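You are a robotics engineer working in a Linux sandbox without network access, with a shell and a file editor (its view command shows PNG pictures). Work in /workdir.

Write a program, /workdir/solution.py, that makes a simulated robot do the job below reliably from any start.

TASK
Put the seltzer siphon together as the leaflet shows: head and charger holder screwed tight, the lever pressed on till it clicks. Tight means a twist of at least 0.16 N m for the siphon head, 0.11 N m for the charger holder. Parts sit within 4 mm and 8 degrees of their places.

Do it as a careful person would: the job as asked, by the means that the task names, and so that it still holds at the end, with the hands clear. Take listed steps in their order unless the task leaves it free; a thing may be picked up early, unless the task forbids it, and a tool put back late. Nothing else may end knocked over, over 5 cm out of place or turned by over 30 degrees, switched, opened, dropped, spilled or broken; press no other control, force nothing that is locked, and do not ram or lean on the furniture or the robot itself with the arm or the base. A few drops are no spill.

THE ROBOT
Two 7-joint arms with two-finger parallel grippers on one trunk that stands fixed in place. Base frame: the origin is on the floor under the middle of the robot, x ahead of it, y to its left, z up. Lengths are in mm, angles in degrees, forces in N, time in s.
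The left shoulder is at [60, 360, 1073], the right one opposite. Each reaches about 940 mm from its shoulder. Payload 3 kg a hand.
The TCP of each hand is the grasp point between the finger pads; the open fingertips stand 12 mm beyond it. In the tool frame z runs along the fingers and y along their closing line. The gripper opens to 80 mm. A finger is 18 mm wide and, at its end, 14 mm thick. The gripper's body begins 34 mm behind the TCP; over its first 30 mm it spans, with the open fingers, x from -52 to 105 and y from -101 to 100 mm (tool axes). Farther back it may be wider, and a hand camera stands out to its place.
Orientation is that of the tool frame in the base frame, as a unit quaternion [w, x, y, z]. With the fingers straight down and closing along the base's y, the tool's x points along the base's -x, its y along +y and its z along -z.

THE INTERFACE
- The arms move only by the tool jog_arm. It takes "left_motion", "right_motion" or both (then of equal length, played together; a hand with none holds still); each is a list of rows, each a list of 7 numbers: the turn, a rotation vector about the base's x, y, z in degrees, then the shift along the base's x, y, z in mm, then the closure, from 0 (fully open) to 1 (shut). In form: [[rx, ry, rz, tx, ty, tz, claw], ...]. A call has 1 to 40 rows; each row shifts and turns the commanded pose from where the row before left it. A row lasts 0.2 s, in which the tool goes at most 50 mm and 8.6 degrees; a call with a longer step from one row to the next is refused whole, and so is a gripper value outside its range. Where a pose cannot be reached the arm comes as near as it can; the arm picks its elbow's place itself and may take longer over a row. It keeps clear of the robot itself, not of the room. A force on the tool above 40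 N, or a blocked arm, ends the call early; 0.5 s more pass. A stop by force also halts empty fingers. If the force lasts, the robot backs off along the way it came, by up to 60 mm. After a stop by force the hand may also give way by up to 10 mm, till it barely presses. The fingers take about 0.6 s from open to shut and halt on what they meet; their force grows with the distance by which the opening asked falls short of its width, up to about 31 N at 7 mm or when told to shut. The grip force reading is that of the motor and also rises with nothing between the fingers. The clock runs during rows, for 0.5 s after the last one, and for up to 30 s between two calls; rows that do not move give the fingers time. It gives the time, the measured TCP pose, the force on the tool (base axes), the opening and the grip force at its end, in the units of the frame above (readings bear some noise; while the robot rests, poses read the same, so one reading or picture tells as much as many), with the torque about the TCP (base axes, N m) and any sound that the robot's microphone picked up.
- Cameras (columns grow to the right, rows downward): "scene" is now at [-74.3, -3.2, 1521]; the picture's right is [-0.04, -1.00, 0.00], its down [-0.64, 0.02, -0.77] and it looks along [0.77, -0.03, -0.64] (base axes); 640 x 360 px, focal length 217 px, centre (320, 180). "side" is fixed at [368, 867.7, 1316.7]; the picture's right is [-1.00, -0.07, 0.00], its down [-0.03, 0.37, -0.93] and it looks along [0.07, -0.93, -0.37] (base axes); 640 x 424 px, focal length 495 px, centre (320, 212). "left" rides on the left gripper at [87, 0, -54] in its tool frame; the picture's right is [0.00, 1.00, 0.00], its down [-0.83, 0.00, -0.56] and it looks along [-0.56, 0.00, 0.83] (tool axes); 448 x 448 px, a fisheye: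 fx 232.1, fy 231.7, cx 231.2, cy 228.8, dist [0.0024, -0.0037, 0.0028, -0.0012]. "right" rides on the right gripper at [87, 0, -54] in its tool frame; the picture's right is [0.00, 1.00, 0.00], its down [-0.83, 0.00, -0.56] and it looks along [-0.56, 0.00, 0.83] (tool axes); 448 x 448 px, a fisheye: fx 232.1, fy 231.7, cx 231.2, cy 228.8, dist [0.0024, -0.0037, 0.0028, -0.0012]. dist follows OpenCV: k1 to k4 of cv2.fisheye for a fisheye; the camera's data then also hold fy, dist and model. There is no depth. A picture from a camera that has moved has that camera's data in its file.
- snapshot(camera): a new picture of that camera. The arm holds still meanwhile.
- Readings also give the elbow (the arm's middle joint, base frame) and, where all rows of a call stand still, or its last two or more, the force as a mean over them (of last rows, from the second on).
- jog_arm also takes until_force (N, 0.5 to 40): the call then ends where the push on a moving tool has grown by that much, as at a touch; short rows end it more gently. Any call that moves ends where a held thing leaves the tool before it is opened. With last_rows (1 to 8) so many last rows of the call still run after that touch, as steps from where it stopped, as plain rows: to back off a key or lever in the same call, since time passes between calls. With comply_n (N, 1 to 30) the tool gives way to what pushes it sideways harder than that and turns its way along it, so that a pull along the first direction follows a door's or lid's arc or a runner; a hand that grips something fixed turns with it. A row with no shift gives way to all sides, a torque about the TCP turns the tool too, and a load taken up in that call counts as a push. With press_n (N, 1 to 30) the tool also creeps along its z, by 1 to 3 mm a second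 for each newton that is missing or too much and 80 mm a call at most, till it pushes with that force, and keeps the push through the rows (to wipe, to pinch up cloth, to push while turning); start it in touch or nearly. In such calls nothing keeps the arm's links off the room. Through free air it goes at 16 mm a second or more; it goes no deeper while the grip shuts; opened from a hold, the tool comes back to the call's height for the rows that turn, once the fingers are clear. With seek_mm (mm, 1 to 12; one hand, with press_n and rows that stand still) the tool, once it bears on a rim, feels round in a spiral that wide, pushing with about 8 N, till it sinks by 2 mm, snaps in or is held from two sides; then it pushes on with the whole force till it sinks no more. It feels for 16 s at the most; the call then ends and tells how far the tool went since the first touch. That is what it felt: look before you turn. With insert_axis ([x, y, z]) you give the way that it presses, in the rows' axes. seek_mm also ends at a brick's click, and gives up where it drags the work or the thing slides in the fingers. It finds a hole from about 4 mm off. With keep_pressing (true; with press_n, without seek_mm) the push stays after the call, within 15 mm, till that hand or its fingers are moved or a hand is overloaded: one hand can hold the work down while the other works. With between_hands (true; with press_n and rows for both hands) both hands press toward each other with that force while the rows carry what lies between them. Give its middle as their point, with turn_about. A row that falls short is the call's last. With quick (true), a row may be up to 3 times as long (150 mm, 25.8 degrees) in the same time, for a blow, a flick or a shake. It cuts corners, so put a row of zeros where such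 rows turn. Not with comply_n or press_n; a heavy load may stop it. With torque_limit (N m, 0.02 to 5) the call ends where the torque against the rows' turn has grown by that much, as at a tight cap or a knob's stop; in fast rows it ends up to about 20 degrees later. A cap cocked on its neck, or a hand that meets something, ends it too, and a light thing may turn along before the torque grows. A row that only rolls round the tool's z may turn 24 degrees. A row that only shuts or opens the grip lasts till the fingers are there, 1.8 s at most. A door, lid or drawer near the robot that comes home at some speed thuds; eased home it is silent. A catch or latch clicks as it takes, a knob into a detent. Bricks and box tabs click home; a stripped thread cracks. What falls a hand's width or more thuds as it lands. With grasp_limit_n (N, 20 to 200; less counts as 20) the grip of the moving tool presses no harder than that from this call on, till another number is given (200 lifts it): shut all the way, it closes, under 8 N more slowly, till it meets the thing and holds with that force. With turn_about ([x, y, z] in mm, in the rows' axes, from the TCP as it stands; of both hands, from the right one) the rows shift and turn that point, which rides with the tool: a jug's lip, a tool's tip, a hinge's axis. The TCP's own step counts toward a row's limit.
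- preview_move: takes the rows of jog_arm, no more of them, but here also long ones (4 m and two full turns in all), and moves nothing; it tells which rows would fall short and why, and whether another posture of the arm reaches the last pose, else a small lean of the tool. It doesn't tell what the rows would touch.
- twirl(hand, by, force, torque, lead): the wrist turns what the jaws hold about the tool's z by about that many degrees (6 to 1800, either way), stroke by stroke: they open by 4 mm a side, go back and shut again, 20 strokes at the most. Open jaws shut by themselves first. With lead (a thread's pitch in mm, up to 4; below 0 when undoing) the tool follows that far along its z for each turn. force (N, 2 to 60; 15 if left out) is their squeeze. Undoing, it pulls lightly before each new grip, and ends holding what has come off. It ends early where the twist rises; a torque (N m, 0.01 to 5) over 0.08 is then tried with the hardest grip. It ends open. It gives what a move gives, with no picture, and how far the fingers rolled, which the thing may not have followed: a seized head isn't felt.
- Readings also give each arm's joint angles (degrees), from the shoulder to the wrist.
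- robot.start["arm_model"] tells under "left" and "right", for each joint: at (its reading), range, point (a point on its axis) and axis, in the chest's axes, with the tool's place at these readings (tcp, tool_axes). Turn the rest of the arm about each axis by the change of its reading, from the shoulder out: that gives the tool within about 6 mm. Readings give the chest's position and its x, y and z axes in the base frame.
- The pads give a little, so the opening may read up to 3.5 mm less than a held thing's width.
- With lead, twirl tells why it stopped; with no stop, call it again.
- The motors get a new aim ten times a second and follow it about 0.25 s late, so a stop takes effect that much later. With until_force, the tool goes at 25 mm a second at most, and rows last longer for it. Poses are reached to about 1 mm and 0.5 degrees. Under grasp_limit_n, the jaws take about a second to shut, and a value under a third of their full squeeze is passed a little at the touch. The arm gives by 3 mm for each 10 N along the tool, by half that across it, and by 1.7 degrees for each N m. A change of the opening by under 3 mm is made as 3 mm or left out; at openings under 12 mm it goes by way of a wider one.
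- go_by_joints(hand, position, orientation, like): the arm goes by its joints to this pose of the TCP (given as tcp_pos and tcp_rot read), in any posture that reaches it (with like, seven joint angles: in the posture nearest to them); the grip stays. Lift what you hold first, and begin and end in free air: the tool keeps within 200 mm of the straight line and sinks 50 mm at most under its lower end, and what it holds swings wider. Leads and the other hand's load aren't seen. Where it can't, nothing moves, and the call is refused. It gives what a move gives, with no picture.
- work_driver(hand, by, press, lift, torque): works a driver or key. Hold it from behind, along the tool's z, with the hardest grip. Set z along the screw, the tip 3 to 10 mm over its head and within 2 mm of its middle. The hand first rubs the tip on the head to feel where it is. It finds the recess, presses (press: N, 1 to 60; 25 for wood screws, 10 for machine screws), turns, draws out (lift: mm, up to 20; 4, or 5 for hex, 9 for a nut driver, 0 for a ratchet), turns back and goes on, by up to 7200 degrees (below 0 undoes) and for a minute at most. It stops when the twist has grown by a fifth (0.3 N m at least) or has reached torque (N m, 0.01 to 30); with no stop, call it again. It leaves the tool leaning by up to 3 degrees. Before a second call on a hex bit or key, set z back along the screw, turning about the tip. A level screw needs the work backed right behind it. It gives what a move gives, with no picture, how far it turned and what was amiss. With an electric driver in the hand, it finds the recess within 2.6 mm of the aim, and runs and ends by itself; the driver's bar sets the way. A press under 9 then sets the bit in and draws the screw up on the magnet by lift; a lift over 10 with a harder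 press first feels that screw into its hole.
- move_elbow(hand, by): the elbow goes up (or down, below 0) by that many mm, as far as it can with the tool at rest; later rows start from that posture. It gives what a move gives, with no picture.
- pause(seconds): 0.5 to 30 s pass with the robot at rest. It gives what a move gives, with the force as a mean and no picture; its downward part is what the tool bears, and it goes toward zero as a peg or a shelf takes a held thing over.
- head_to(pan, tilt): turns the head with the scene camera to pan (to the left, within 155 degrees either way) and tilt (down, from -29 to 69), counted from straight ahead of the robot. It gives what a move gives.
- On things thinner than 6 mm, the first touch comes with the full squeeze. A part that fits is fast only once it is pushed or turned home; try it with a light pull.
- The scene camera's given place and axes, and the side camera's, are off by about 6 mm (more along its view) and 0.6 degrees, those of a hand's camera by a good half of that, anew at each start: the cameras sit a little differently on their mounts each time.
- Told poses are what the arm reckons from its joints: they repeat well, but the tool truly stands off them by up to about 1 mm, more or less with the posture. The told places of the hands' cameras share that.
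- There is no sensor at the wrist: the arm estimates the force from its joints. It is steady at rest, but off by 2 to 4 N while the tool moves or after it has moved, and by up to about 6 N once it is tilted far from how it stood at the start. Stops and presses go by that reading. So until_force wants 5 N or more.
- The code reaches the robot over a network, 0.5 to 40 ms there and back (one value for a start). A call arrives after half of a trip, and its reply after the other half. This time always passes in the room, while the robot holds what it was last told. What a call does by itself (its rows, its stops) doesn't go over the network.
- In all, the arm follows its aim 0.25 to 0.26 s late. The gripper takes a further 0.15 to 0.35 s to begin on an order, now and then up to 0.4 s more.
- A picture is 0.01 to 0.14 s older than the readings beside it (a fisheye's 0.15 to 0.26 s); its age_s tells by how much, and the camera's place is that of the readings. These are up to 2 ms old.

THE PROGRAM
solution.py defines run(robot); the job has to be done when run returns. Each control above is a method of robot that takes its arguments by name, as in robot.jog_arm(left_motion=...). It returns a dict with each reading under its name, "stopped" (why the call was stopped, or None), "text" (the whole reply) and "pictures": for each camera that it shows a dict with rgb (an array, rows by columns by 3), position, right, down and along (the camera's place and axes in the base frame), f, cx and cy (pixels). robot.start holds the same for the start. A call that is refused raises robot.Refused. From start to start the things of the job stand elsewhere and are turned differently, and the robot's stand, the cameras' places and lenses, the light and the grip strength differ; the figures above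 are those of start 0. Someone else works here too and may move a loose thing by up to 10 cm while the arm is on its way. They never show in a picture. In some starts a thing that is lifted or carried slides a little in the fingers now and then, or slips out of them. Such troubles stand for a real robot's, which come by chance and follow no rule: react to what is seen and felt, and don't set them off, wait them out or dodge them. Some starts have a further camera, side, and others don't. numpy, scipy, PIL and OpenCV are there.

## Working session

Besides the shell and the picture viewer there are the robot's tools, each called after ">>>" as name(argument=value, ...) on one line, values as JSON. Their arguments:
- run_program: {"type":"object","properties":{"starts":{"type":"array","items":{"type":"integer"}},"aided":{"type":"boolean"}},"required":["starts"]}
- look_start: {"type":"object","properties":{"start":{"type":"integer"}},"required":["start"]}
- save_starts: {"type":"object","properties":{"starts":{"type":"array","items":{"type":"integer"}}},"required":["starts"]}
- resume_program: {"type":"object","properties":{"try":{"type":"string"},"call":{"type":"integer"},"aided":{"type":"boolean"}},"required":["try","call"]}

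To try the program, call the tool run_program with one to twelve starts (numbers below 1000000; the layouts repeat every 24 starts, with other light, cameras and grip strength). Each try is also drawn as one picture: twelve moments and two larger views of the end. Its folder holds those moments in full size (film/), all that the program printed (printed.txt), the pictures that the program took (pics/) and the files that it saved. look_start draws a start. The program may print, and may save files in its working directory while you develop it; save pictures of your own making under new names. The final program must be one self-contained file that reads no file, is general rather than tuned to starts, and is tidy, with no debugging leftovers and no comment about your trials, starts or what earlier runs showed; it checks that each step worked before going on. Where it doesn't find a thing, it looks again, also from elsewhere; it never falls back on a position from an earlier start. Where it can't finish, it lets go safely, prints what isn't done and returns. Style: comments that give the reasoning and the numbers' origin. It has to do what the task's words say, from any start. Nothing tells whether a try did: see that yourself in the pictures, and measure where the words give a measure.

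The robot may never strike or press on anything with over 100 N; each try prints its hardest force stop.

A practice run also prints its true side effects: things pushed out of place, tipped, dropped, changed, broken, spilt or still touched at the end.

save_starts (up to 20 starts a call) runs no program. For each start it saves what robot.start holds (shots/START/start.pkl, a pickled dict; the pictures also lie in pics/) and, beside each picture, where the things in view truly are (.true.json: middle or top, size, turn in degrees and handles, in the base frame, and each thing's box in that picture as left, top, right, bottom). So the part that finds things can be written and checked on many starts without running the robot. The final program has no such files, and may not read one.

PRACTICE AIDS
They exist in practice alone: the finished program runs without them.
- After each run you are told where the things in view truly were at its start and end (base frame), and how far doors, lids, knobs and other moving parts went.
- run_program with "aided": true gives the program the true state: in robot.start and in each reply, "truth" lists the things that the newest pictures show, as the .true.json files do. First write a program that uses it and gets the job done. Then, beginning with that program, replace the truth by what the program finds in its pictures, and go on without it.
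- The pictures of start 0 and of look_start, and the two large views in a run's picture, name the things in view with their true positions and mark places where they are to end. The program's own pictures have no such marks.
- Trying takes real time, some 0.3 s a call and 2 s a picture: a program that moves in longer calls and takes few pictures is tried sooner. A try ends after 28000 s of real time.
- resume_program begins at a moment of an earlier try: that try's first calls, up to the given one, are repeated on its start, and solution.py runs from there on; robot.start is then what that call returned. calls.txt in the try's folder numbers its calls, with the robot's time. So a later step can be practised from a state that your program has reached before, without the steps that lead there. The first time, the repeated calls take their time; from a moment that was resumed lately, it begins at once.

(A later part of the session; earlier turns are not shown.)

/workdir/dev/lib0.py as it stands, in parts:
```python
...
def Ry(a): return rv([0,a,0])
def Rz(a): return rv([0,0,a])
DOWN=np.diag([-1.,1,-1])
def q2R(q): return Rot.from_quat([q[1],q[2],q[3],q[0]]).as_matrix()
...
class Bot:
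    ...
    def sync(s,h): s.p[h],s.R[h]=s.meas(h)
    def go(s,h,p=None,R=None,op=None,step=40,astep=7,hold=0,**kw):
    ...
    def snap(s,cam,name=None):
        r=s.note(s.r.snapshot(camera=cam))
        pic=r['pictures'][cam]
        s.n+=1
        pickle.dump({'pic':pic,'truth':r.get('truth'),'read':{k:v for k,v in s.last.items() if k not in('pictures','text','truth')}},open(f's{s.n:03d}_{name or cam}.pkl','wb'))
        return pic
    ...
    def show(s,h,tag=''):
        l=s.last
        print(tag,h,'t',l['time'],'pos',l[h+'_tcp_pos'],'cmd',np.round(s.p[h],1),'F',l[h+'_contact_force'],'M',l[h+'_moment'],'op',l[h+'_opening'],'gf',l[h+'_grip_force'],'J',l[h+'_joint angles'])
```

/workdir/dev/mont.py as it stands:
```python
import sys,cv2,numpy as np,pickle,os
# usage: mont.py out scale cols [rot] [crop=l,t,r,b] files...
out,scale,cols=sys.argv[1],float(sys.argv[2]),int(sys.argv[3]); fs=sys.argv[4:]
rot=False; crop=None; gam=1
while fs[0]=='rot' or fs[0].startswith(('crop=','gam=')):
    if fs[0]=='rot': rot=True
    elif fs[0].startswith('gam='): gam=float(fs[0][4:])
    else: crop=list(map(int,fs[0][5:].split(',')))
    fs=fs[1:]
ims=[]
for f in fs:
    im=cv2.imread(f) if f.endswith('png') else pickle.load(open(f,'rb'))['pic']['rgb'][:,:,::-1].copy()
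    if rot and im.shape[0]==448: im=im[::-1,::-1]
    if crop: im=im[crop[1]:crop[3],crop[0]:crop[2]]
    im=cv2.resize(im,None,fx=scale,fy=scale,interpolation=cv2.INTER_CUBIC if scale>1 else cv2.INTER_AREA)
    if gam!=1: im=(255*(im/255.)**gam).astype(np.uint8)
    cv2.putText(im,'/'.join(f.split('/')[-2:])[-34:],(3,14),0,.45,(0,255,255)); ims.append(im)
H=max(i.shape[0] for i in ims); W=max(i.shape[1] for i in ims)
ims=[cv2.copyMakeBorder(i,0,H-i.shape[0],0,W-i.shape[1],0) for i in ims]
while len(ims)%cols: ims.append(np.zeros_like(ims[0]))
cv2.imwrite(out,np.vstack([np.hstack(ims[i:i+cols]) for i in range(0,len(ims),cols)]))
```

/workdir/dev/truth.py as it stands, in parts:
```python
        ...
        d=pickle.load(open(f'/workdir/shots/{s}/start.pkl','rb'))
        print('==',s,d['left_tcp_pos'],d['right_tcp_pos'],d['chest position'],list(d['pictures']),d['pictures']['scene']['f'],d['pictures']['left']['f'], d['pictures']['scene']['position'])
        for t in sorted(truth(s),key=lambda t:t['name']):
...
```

View /workdir/dev/v.png

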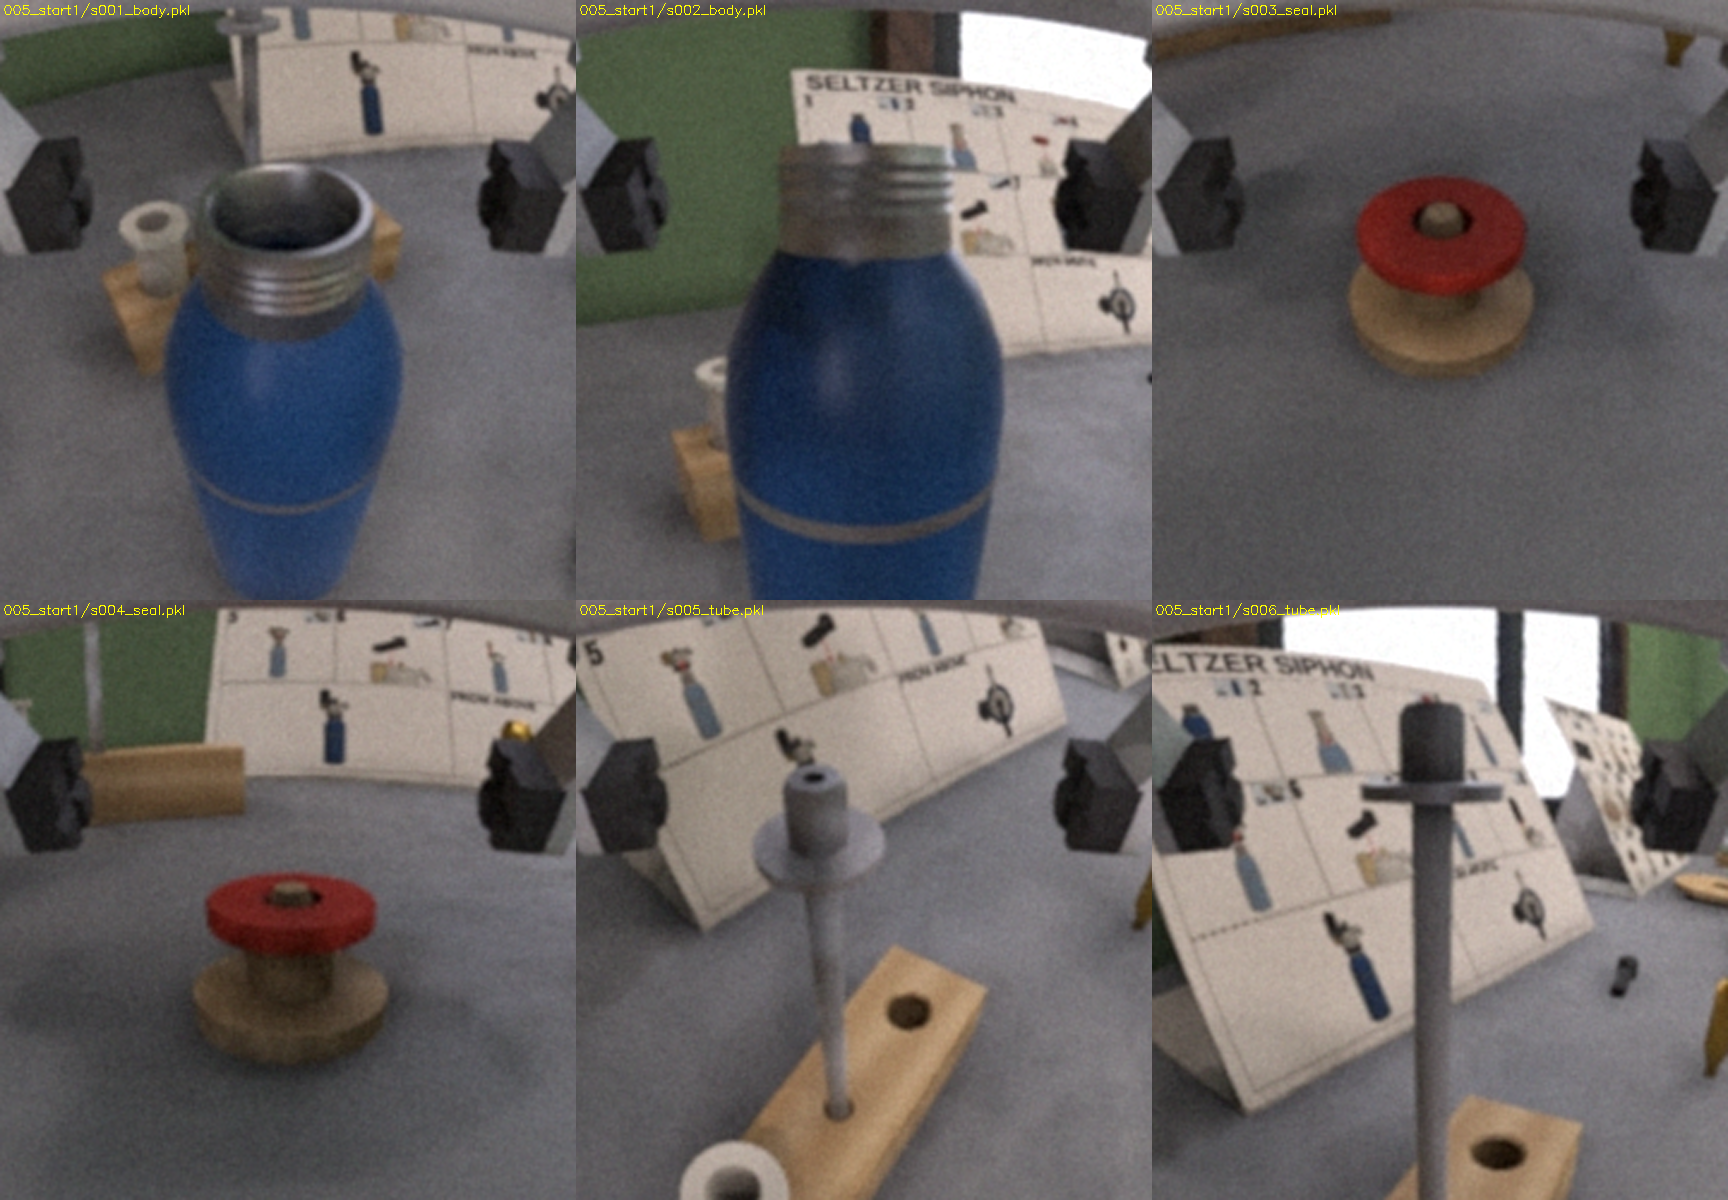

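View /workdir/dev/v2.png

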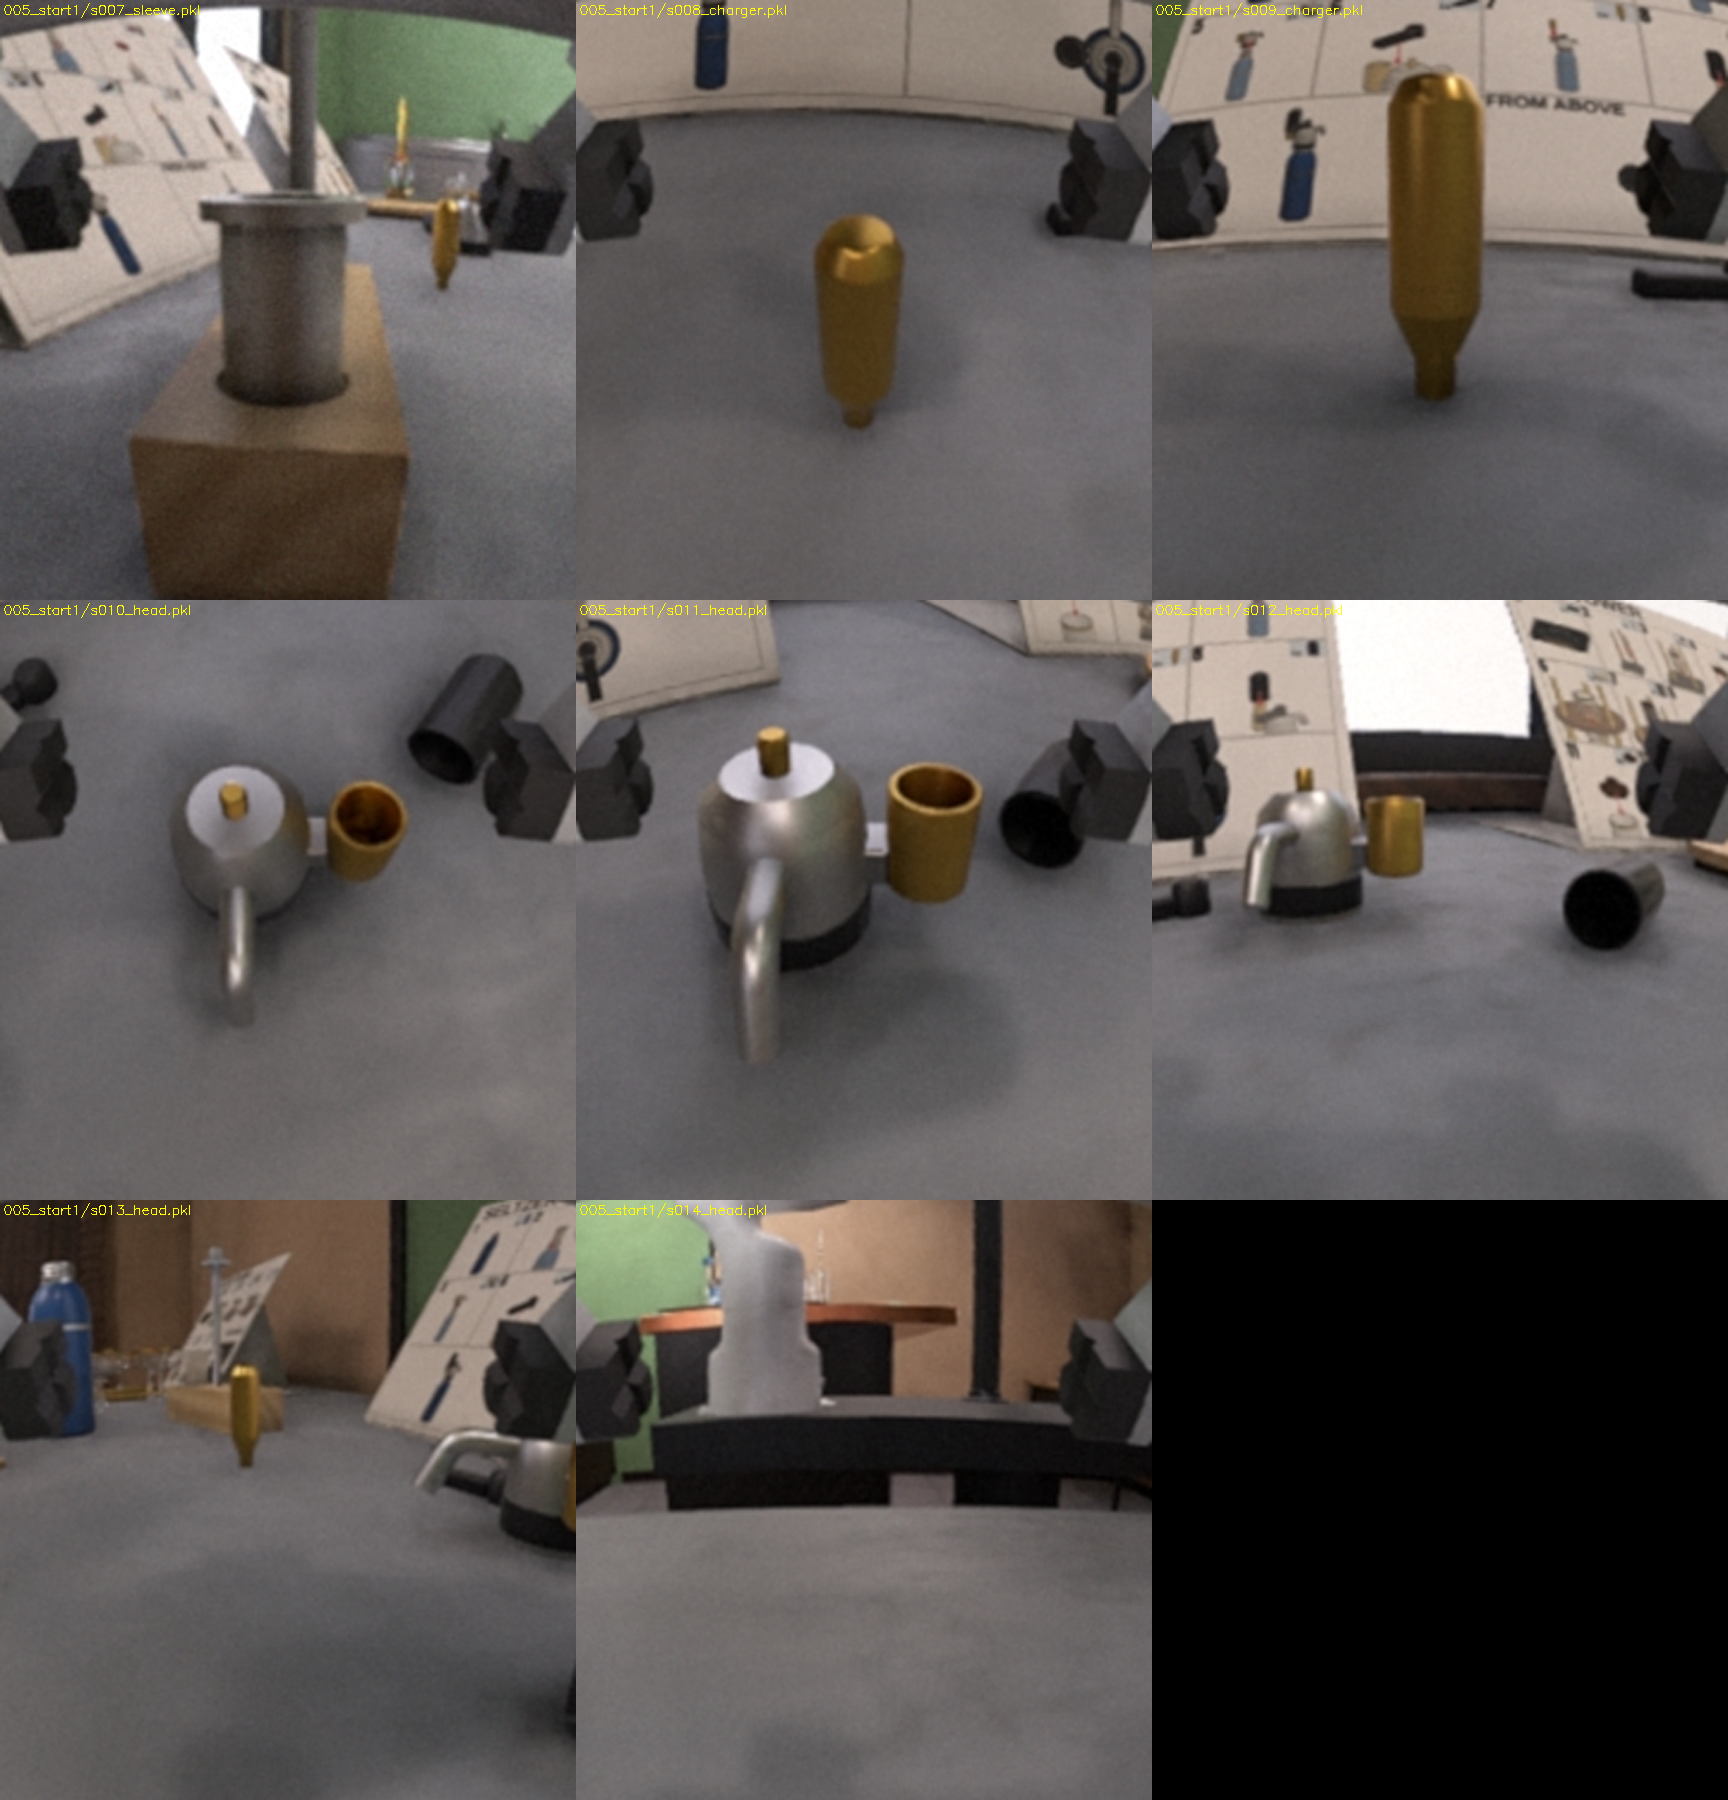

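```bash
cd /workdir; python3 dev/mont.py dev/v.png 0.9 4 rot crop=0,50,448,320 $(for s in $(seq 0 23); do echo shots/$s/pics/000_right.png; done)
```

```text
(no output)
```

View /workdir/dev/v.png

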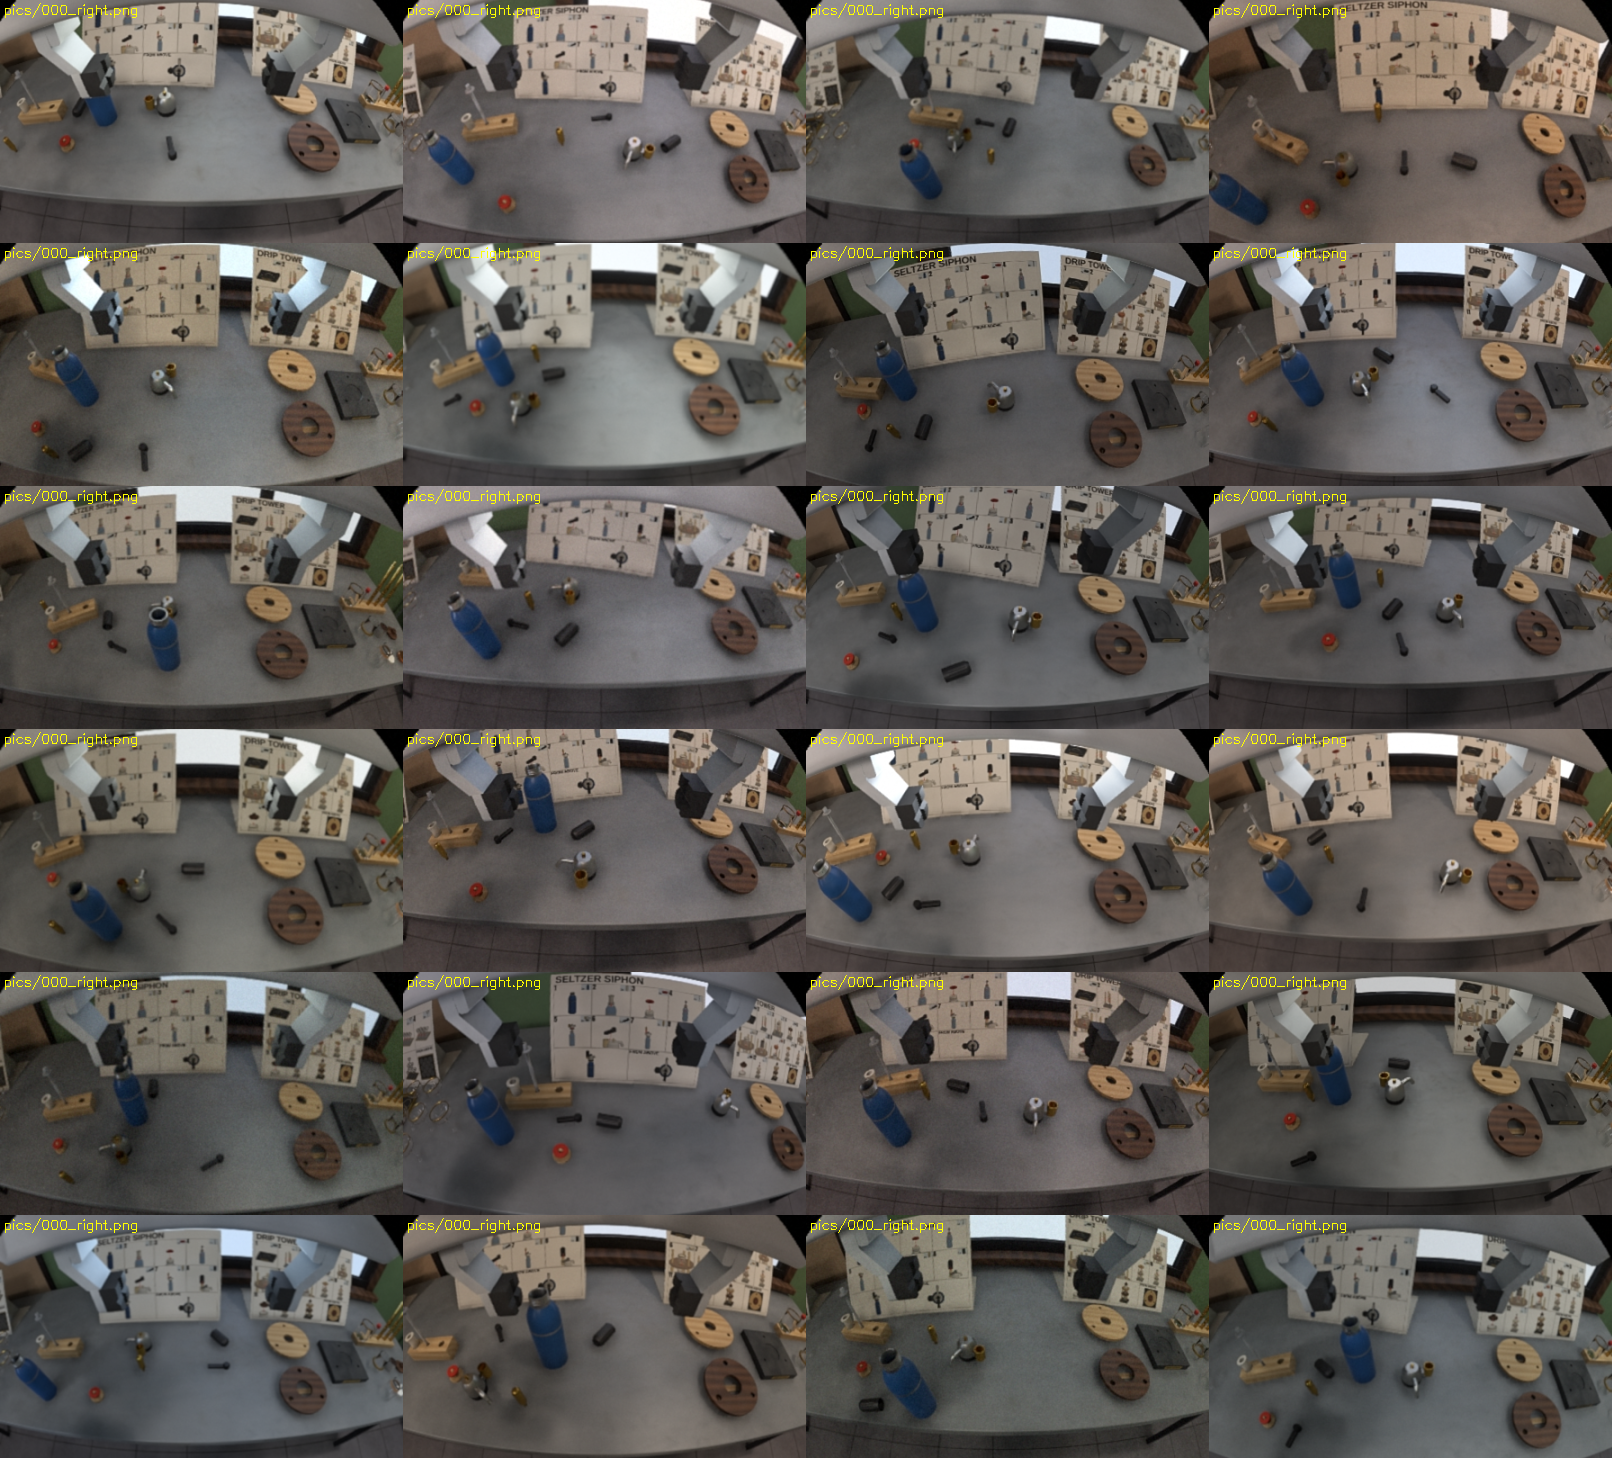

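```bash
cd /workdir; cat > dev/geo.py <<'E'
import numpy as np, cv2, pickle
def load(f):
    d=pickle.load(open(f,'rb')); return d
def proj(p,X):
    X=np.asarray(X,float); d=X-p['position']
    x,y,z=d@p['right'],d@p['down'],d@p['along']
    if p.get('model')=='fisheye':
        r=np.hypot(x,y)+1e-9; t=np.arctan2(r,z); k=p['dist']; t2=t*t
        td=t*(1+t2*(k[0]+t2*(k[1]+t2*(k[2]+t2*k[3]))))
        return np.stack([p['cx']+p['f']*td*x/r,p['cy']+p['fy']*td*y/r],-1)
    return np.stack([p['cx']+p['f']*x/z,p['cy']+p['f']*y/z],-1)
def rectify(p,origin,u,v,ur,vr,S,grid=10,gam=0.7):
    """view resampled on the plane origin+a*u+b*v ; b is up"""
    a=np.arange(ur[0],ur[1],1/S); b=np.arange(vr[1],vr[0],-1/S)
    X=np.asarray(origin,float)+a[None,:,None]*np.asarray(u,float)+b[:,None,None]*np.asarray(v,float)
    uv=proj(p,X).astype(np.float32)
    im=cv2.remap(p['rgb'][:,:,::-1].copy(),uv[...,0],uv[...,1],cv2.INTER_CUBIC)
    im=(255*(im/255.)**gam).astype(np.uint8)
    if grid:
        for g in range(int(np.ceil(ur[0]/grid))*grid,int(ur[1]),grid):
            x=int((g-ur[0])*S); cv2.putText(im,str(g),(x-8,im.shape[0]-3),0,.35,(0,255,255))
            for h in range(int(np.ceil(vr[0]/grid))*grid,int(vr[1]),grid):
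                y=int((vr[1]-h)*S); cv2.drawMarker(im,(x,y),(0,255,0),0,5)
        for h in range(int(np.ceil(vr[0]/grid))*grid,int(vr[1]),grid):
            cv2.putText(im,str(h),(0,int((vr[1]-h)*S)+4),0,.35,(0,255,255))
    return im
def side(p,c,ur,vr,S=7,**k):
    d=np.array([c[0],c[1],0])-np.array([*p['position'][:2],0]); d/=np.linalg.norm(d)
    return rectify(p,[c[0],c[1],730],[d[1],-d[0],0],[0,0,1],ur,vr,S,**k)
def hcat(ims):
    H=max(i.shape[0] for i in ims); return np.hstack([cv2.copyMakeBorder(i,0,H-i.shape[0],0,2,0) for i in ims])
def vcat(ims):
    W=max(i.shape[1] for i in ims); return np.vstack([cv2.copyMakeBorder(i,0,2,0,W-i.shape[1],0) for i in ims])
E
cd dev; python3 - <<'E'
from geo import *
L=lambda n:load('../runs/005_start1/'+n+'.pkl')['pic']
a=[side(L('s002_body'),(680,179),(-40,40),(105,190),6),side(L('s006_tube'),(832,139),(-22,22),(140,195),6),side(L('s007_sleeve'),(824,193),(-25,25),(25,90),6),side(L('s009_charger'),(782,-88),(-20,20),(-8,72),6)]
for n in ('s002_body','s006_tube','s007_sleeve','s009_charger'): print(L(n)['position'])
p=load('../shots/1/start.pkl')['pictures']['right']
b=rectify(p,[0,0,730],[0,-1,0],[1,0,0],(-400,750),(400,1100),.7,grid=100)
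cv2.imwrite('v.png',vcat([hcat(a),hcat([b,rectify(L('s001_body'),[680,179,908],[0,-1,0],[1,0,0],(-28,28),(-28,28),6),rectify(L('s003_seal'),[607,28,755],[0,-1,0],[1,0,0],(-25,25),(-25,25),6)])]))
E
```

```text
[574.9 217.6 902.6]
[770.3 226.2 902.6]
[794.8 302.  817.2]
[670.6 -86.7 783.9]
```

View /workdir/dev/v.png

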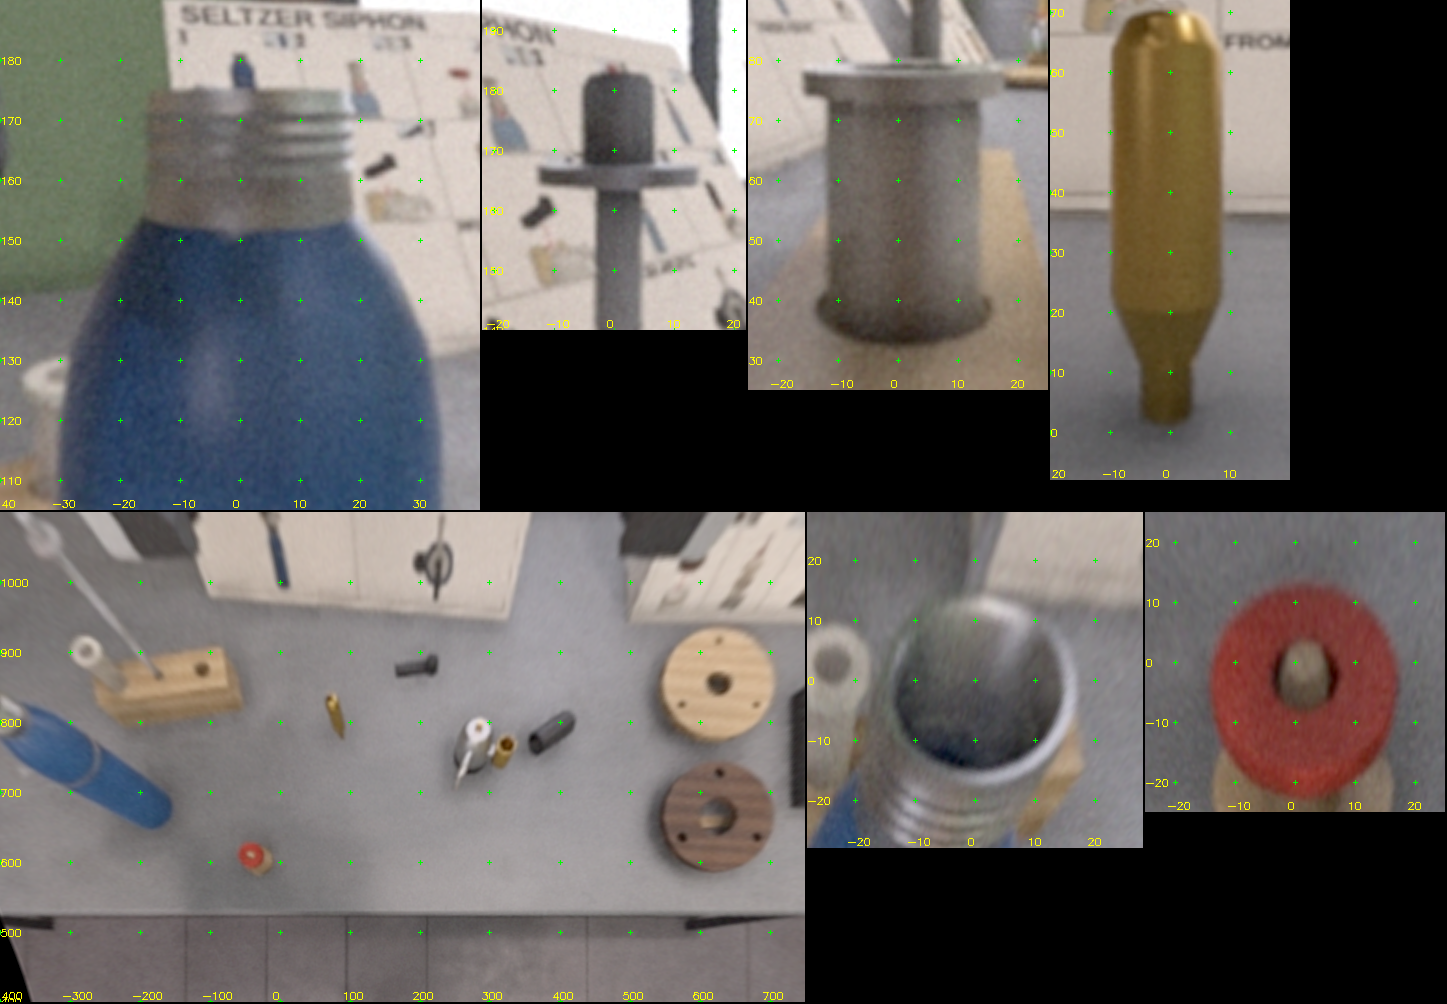

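```bash
cd /workdir; cat > dev/e3.py <<'E'
import time
def run(robot):
    b=Bot(robot)
    T=b.T
    t=time.time()
    r=robot.preview_move(right_motion=[[0,0,0,100,0,0,0],[0,0,0,400,0,0,0],[0,0,0,-400,0,0,0],[0,0,170,0,0,0,0],[0,0,170,0,0,0,0]]); print({k:v for k,v in r.items() if k!='truth'},time.time()-t)
    r=robot.preview_move(right_motion=[[0,0,0,100,0,0,0]]); print({k:v for k,v in r.items() if k!='truth'})
    b.go('right',[520,-230,1050],Rz(90)@Ry(-45)@DOWN); b.sync('right')
    b.go('left',[520,20,960],DOWN); b.sync('left')
    b.show('right'); b.show('left')
    b.snap('right','hand')
    b.go('left',R=Rz(90)@DOWN); b.sync('left'); b.snap('right','hand')
    b.go('left',R=Rz(0)@DOWN); b.sync('left')
    b.go('left',R=Rz(-90)@DOWN); b.sync('left'); b.snap('right','hand')
    b.go('left',[520,-60,1020],R=Rz(-90)@Ry(-80)@DOWN); b.sync('left'); b.show('left'); b.snap('right','hand')
    b.go('left',[500,350,1100],DOWN); b.sync('left')
    # precision of small corrections
    tgt=np.array([640,-150,900.])
    for i in range(4):
        b.go('right',tgt,DOWN); b.sync('right'); print(b.p['right']-tgt,np.degrees(Rot.from_matrix(b.R['right']@DOWN.T).as_rotvec()).round(2))
    for d in (0.3,0.3,0.3,-0.5,-0.5,1,-1):
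        tgt+=d
        b.go('right',tgt,DOWN); b.sync('right'); print(d,b.p['right']-tgt)
    b.go('right',[640,-150,790],Ry(20)@DOWN); b.sync('right')
    for op in (80,50,25,0):
        b.go('right',op=op,hold=2); b.snap('right','fingers')
    b.go('right',op=80)
    def views(h,name,specs):
        c=np.array(T[name]['centre'])
        for yaw,tilt,z,back in specs:
            R=Rz(yaw)@Ry(-tilt)@DOWN
            p=np.array([c[0],c[1],z])-Rz(yaw)@[back,0,0]
            b.go(h,[b.p[h][0],b.p[h][1],900]); b.sync(h)
            b.go(h,[p[0],p[1],900],R); b.sync(h)
            b.go(h,p,R); b.show(h,name); b.sync(h)
            b.snap(h,name.split()[-1])
    views('right','siphon lever',[(8,20,790,0),(8,30,768,0)])
    views('right','charger holder',[(-56,20,770,20),(34,25,770,0)])
    b.go('right',[b.p['right'][0],b.p['right'][1],1000])
E
cat dev/lib0.py dev/e3.py > solution.py
```

```text
(no output)
```

>>> run_program(starts=[1], aided=true)

```text
start 1: the program ran to its end; ended at 64 s after 51 calls; force stops 0; side effects: none; picture: runs/006_start1/film.png
truly, at the start (base frame, mm): siphon body middle [680.0, 179.0, 819.0], turned -62.0 degrees; neck sleeve middle [824.0, 193.0, 779.0], turned -81.0 degrees; red seal middle [607.0, 28.0, 752.0], turned -105.0 degrees; riser tube middle [832.0, 139.0, 825.0], turned -81.0 degrees; soda charger middle [782.0, -88.0, 762.0], turned -5.0 degrees; siphon head middle [728.0, -274.0, 762.0], turned 157.0 degrees; siphon lever middle [875.0, -193.0, 738.0], turned -82.0 degrees; charger holder middle [777.0, -379.0, 746.0], turned -56.0 degrees; gold-rimmed coupe middle [635.0, 450.0, 774.0], turned -90.0 degrees; gold-rimmed coupe middle [735.0, 355.0, 774.0], turned -90.0 degrees; gold-rimmed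 coupe middle [735.0, 450.0, 774.0], turned -90.0 degrees; gold-rimmed coupe middle [635.0, 545.0, 774.0], turned -90.0 degrees; drying peg middle [607.0, 28.0, 743.0], turned -105.0 degrees; gold-rimmed coupe middle [735.0, 545.0, 774.0], turned -90.0 degrees
truly, at the end (base frame, mm): siphon body middle [680.0, 179.0, 819.0], turned -62.0 degrees; neck sleeve middle [824.0, 193.0, 779.0], turned -81.0 degrees; red seal middle [607.0, 28.0, 752.0], turned -105.0 degrees; riser tube middle [832.0, 139.0, 825.0], turned -81.0 degrees; soda charger middle [782.0, -88.0, 762.0], turned -5.0 degrees; siphon head middle [728.0, -274.0, 762.0], turned 157.0 degrees; siphon lever middle [875.0, -193.0, 738.0], turned -82.0 degrees; charger holder middle [777.0, -379.0, 746.0], turned -56.0 degrees; pale shelf ring middle [840.0, -600.0, 747.0], turned -90.0 degrees; shelf rest middle [840.0, -600.0, 736.0], turned -90.0 degrees; dark shelf ring middle [660.0, -600.0, 747.0], turned -90.0 degrees; gold-rimmed coupe middle [635.0, 450.0, 774.0], turned -90.0 degrees; shelf rest middle [660.0, -600.0, 736.0], turned -90.0 degrees; gold-rimmed coupe middle [735.0, 355.0, 774.0], turned -90.0 degrees; gold-rimmed coupe middle [635.0, 545.0, 774.0], turned -90.0 degrees; gold-rimmed coupe middle [735.0, 450.0, 774.0], turned -90.0 degrees
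{'stopped': None, 'text': 'right hand would fall short: row 2, 3, 5 (row 2: the arm is stretched; short by 239.0 mm and 0.0 degrees; another posture of the arm reaches the last pose)', 'right hand would fall short': 'row 2, 3, 5 (row 2: the arm is stretched; short by 239.0 mm and 0.0 degrees; another posture of the arm reaches the last pose)', 'pictures': {}} 0.7110981941223145
{'stopped': None, 'text': 'every row is in reach', 'every row is in reach': '', 'pictures': {}}
 right t 6.3 pos [520.4, -229.6, 1050.5] cmd [ 520.2 -229.7 1050.4] F [0.3, 3.3, -1.6] M [0.11, 0.01, 0.13] op 79.9 gf 0.1 J [29.8, -10.8, -26.6, 138.2, 48.4, 59.1, -115.3]
 left t 6.3 pos [520.4, 21.3, 959.7] cmd [520.4  21.3 959.7] F [-0.5, -1.0, -3.4] M [0.09, 0.03, -0.35] op 79.9 gf 0.1 J [17.4, 12.4, 19.5, 120.8, -5.6, 47.6, 40.2]
 left t 19.6 pos [519.7, -59.8, 1021.5] cmd [ 519.7  -59.8 1021.5] F [1.3, 0.8, -2.5] M [-0.35, -0.07, -0.33] op 79.9 gf 0.1 J [31.0, 13.0, -1.6, 126.5, 107.0, 63.8, -141.0]
[0.3 0.  0.9] [ 0.23  0.   -0.34]
[ 0.1  0.  -0.5] [0.23 0.   0.11]
[ 0.1 -0.1 -0.5] [-0.34  0.11  0.11]
[0.1 0.  0.7] [ 0.23  0.   -0.34]
0.3 [-0.1 -0.4  0.3]
0.3 [-0.3  0.5  0.2]
0.3 [ 0.5  0.1 -0.4]
-0.5 [-0.1 -0.3  0.3]
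-0.5 [-0.5  0.2 -0.3]
1 [ 0.2 -0.6  0.1]
-1 [ 0.5  0.3 -0.1]
siphon lever right t 47.4 pos [874.7, -193.7, 789.6] cmd [ 875. -193.  790.] F [-0.6, 0.5, -0.3] M [0.04, 0.05, 0.12] op 79.9 gf 0.0 J [22.5, 68.4, -17.3, 60.2, 22.5, 33.9, -6.2]
siphon lever right t 51.1 pos [875.9, -192.0, 768.0] cmd [ 875. -193.  768.] F [-0.5, 0.1, -0.6] M [0.15, -0.24, -0.01] op 79.9 gf 0.2 J [22.8, 69.3, -14.6, 66.3, 25.2, 16.6, -9.2]
charger holder right t 56.3 pos [765.6, -361.6, 769.9] cmd [ 765.8 -362.4  770. ] F [0.5, -1.0, 1.3] M [0.23, 0.0, 0.0] op 79.9 gf 0.0 J [37.8, 60.2, -39.9, 94.2, 30.7, 29.6, 46.8]
charger holder right t 62.2 pos [777.5, -378.8, 769.4] cmd [ 777. -379.  770.] F [-0.3, 1.1, -1.7] M [-0.07, -0.03, 0.1] op 79.9 gf 0.0 J [-5.7, 49.4, 5.5, 96.5, 39.2, 17.3, -72.7]
```

```bash
cd /workdir/dev; python3 - <<'E'
from geo import *
from lib0 import q2R
import glob
F=sorted(glob.glob('../runs/006_start1/s*.pkl'))
ims=[]
for i,(ax) in enumerate([0,1,1]):
    d=load(F[i]); R=q2R(d['read']['left_tcp_rot']); p=d['read']['left_tcp_pos']
    ims.append(rectify(d['pic'],p,R[:,ax],-R[:,2],(-125,140),(-25,200),2,grid=25))
d=load(F[3]); R=q2R(d['read']['left_tcp_rot']); p=d['read']['left_tcp_pos']
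b=[rectify(d['pic'],p-R[:,2]*45,R[:,1],R[:,0],(-125,125),(-80,140),2,grid=25)]
b.append(rectify(load(F[8])['pic'],[875,-193,742],[np.cos(np.radians(-82)),np.sin(np.radians(-82)),0],[np.cos(np.radians(8)),np.sin(np.radians(8)),0],(-40,40),(-30,30),6.5,gam=.5))
b.append(side(load(F[9])['pic'],(875,-193),(-40,40),(-15,40),6.5,gam=.5))
c=[side(load(F[10])['pic'],(777,-379),(-35,35),(-25,50),6,gam=.5),side(load(F[11])['pic'],(777,-379),(-45,45),(-15,50),6,gam=.5)]
cv2.imwrite('v.png',vcat([hcat(ims),hcat(b),hcat(c)]))
E
cd ..; python3 dev/mont.py dev/v2.png 2.5 2 rot gam=0.6 crop=60,40,380,180 runs/006_start1/*fingers.pkl
```

```text
(no output)
```

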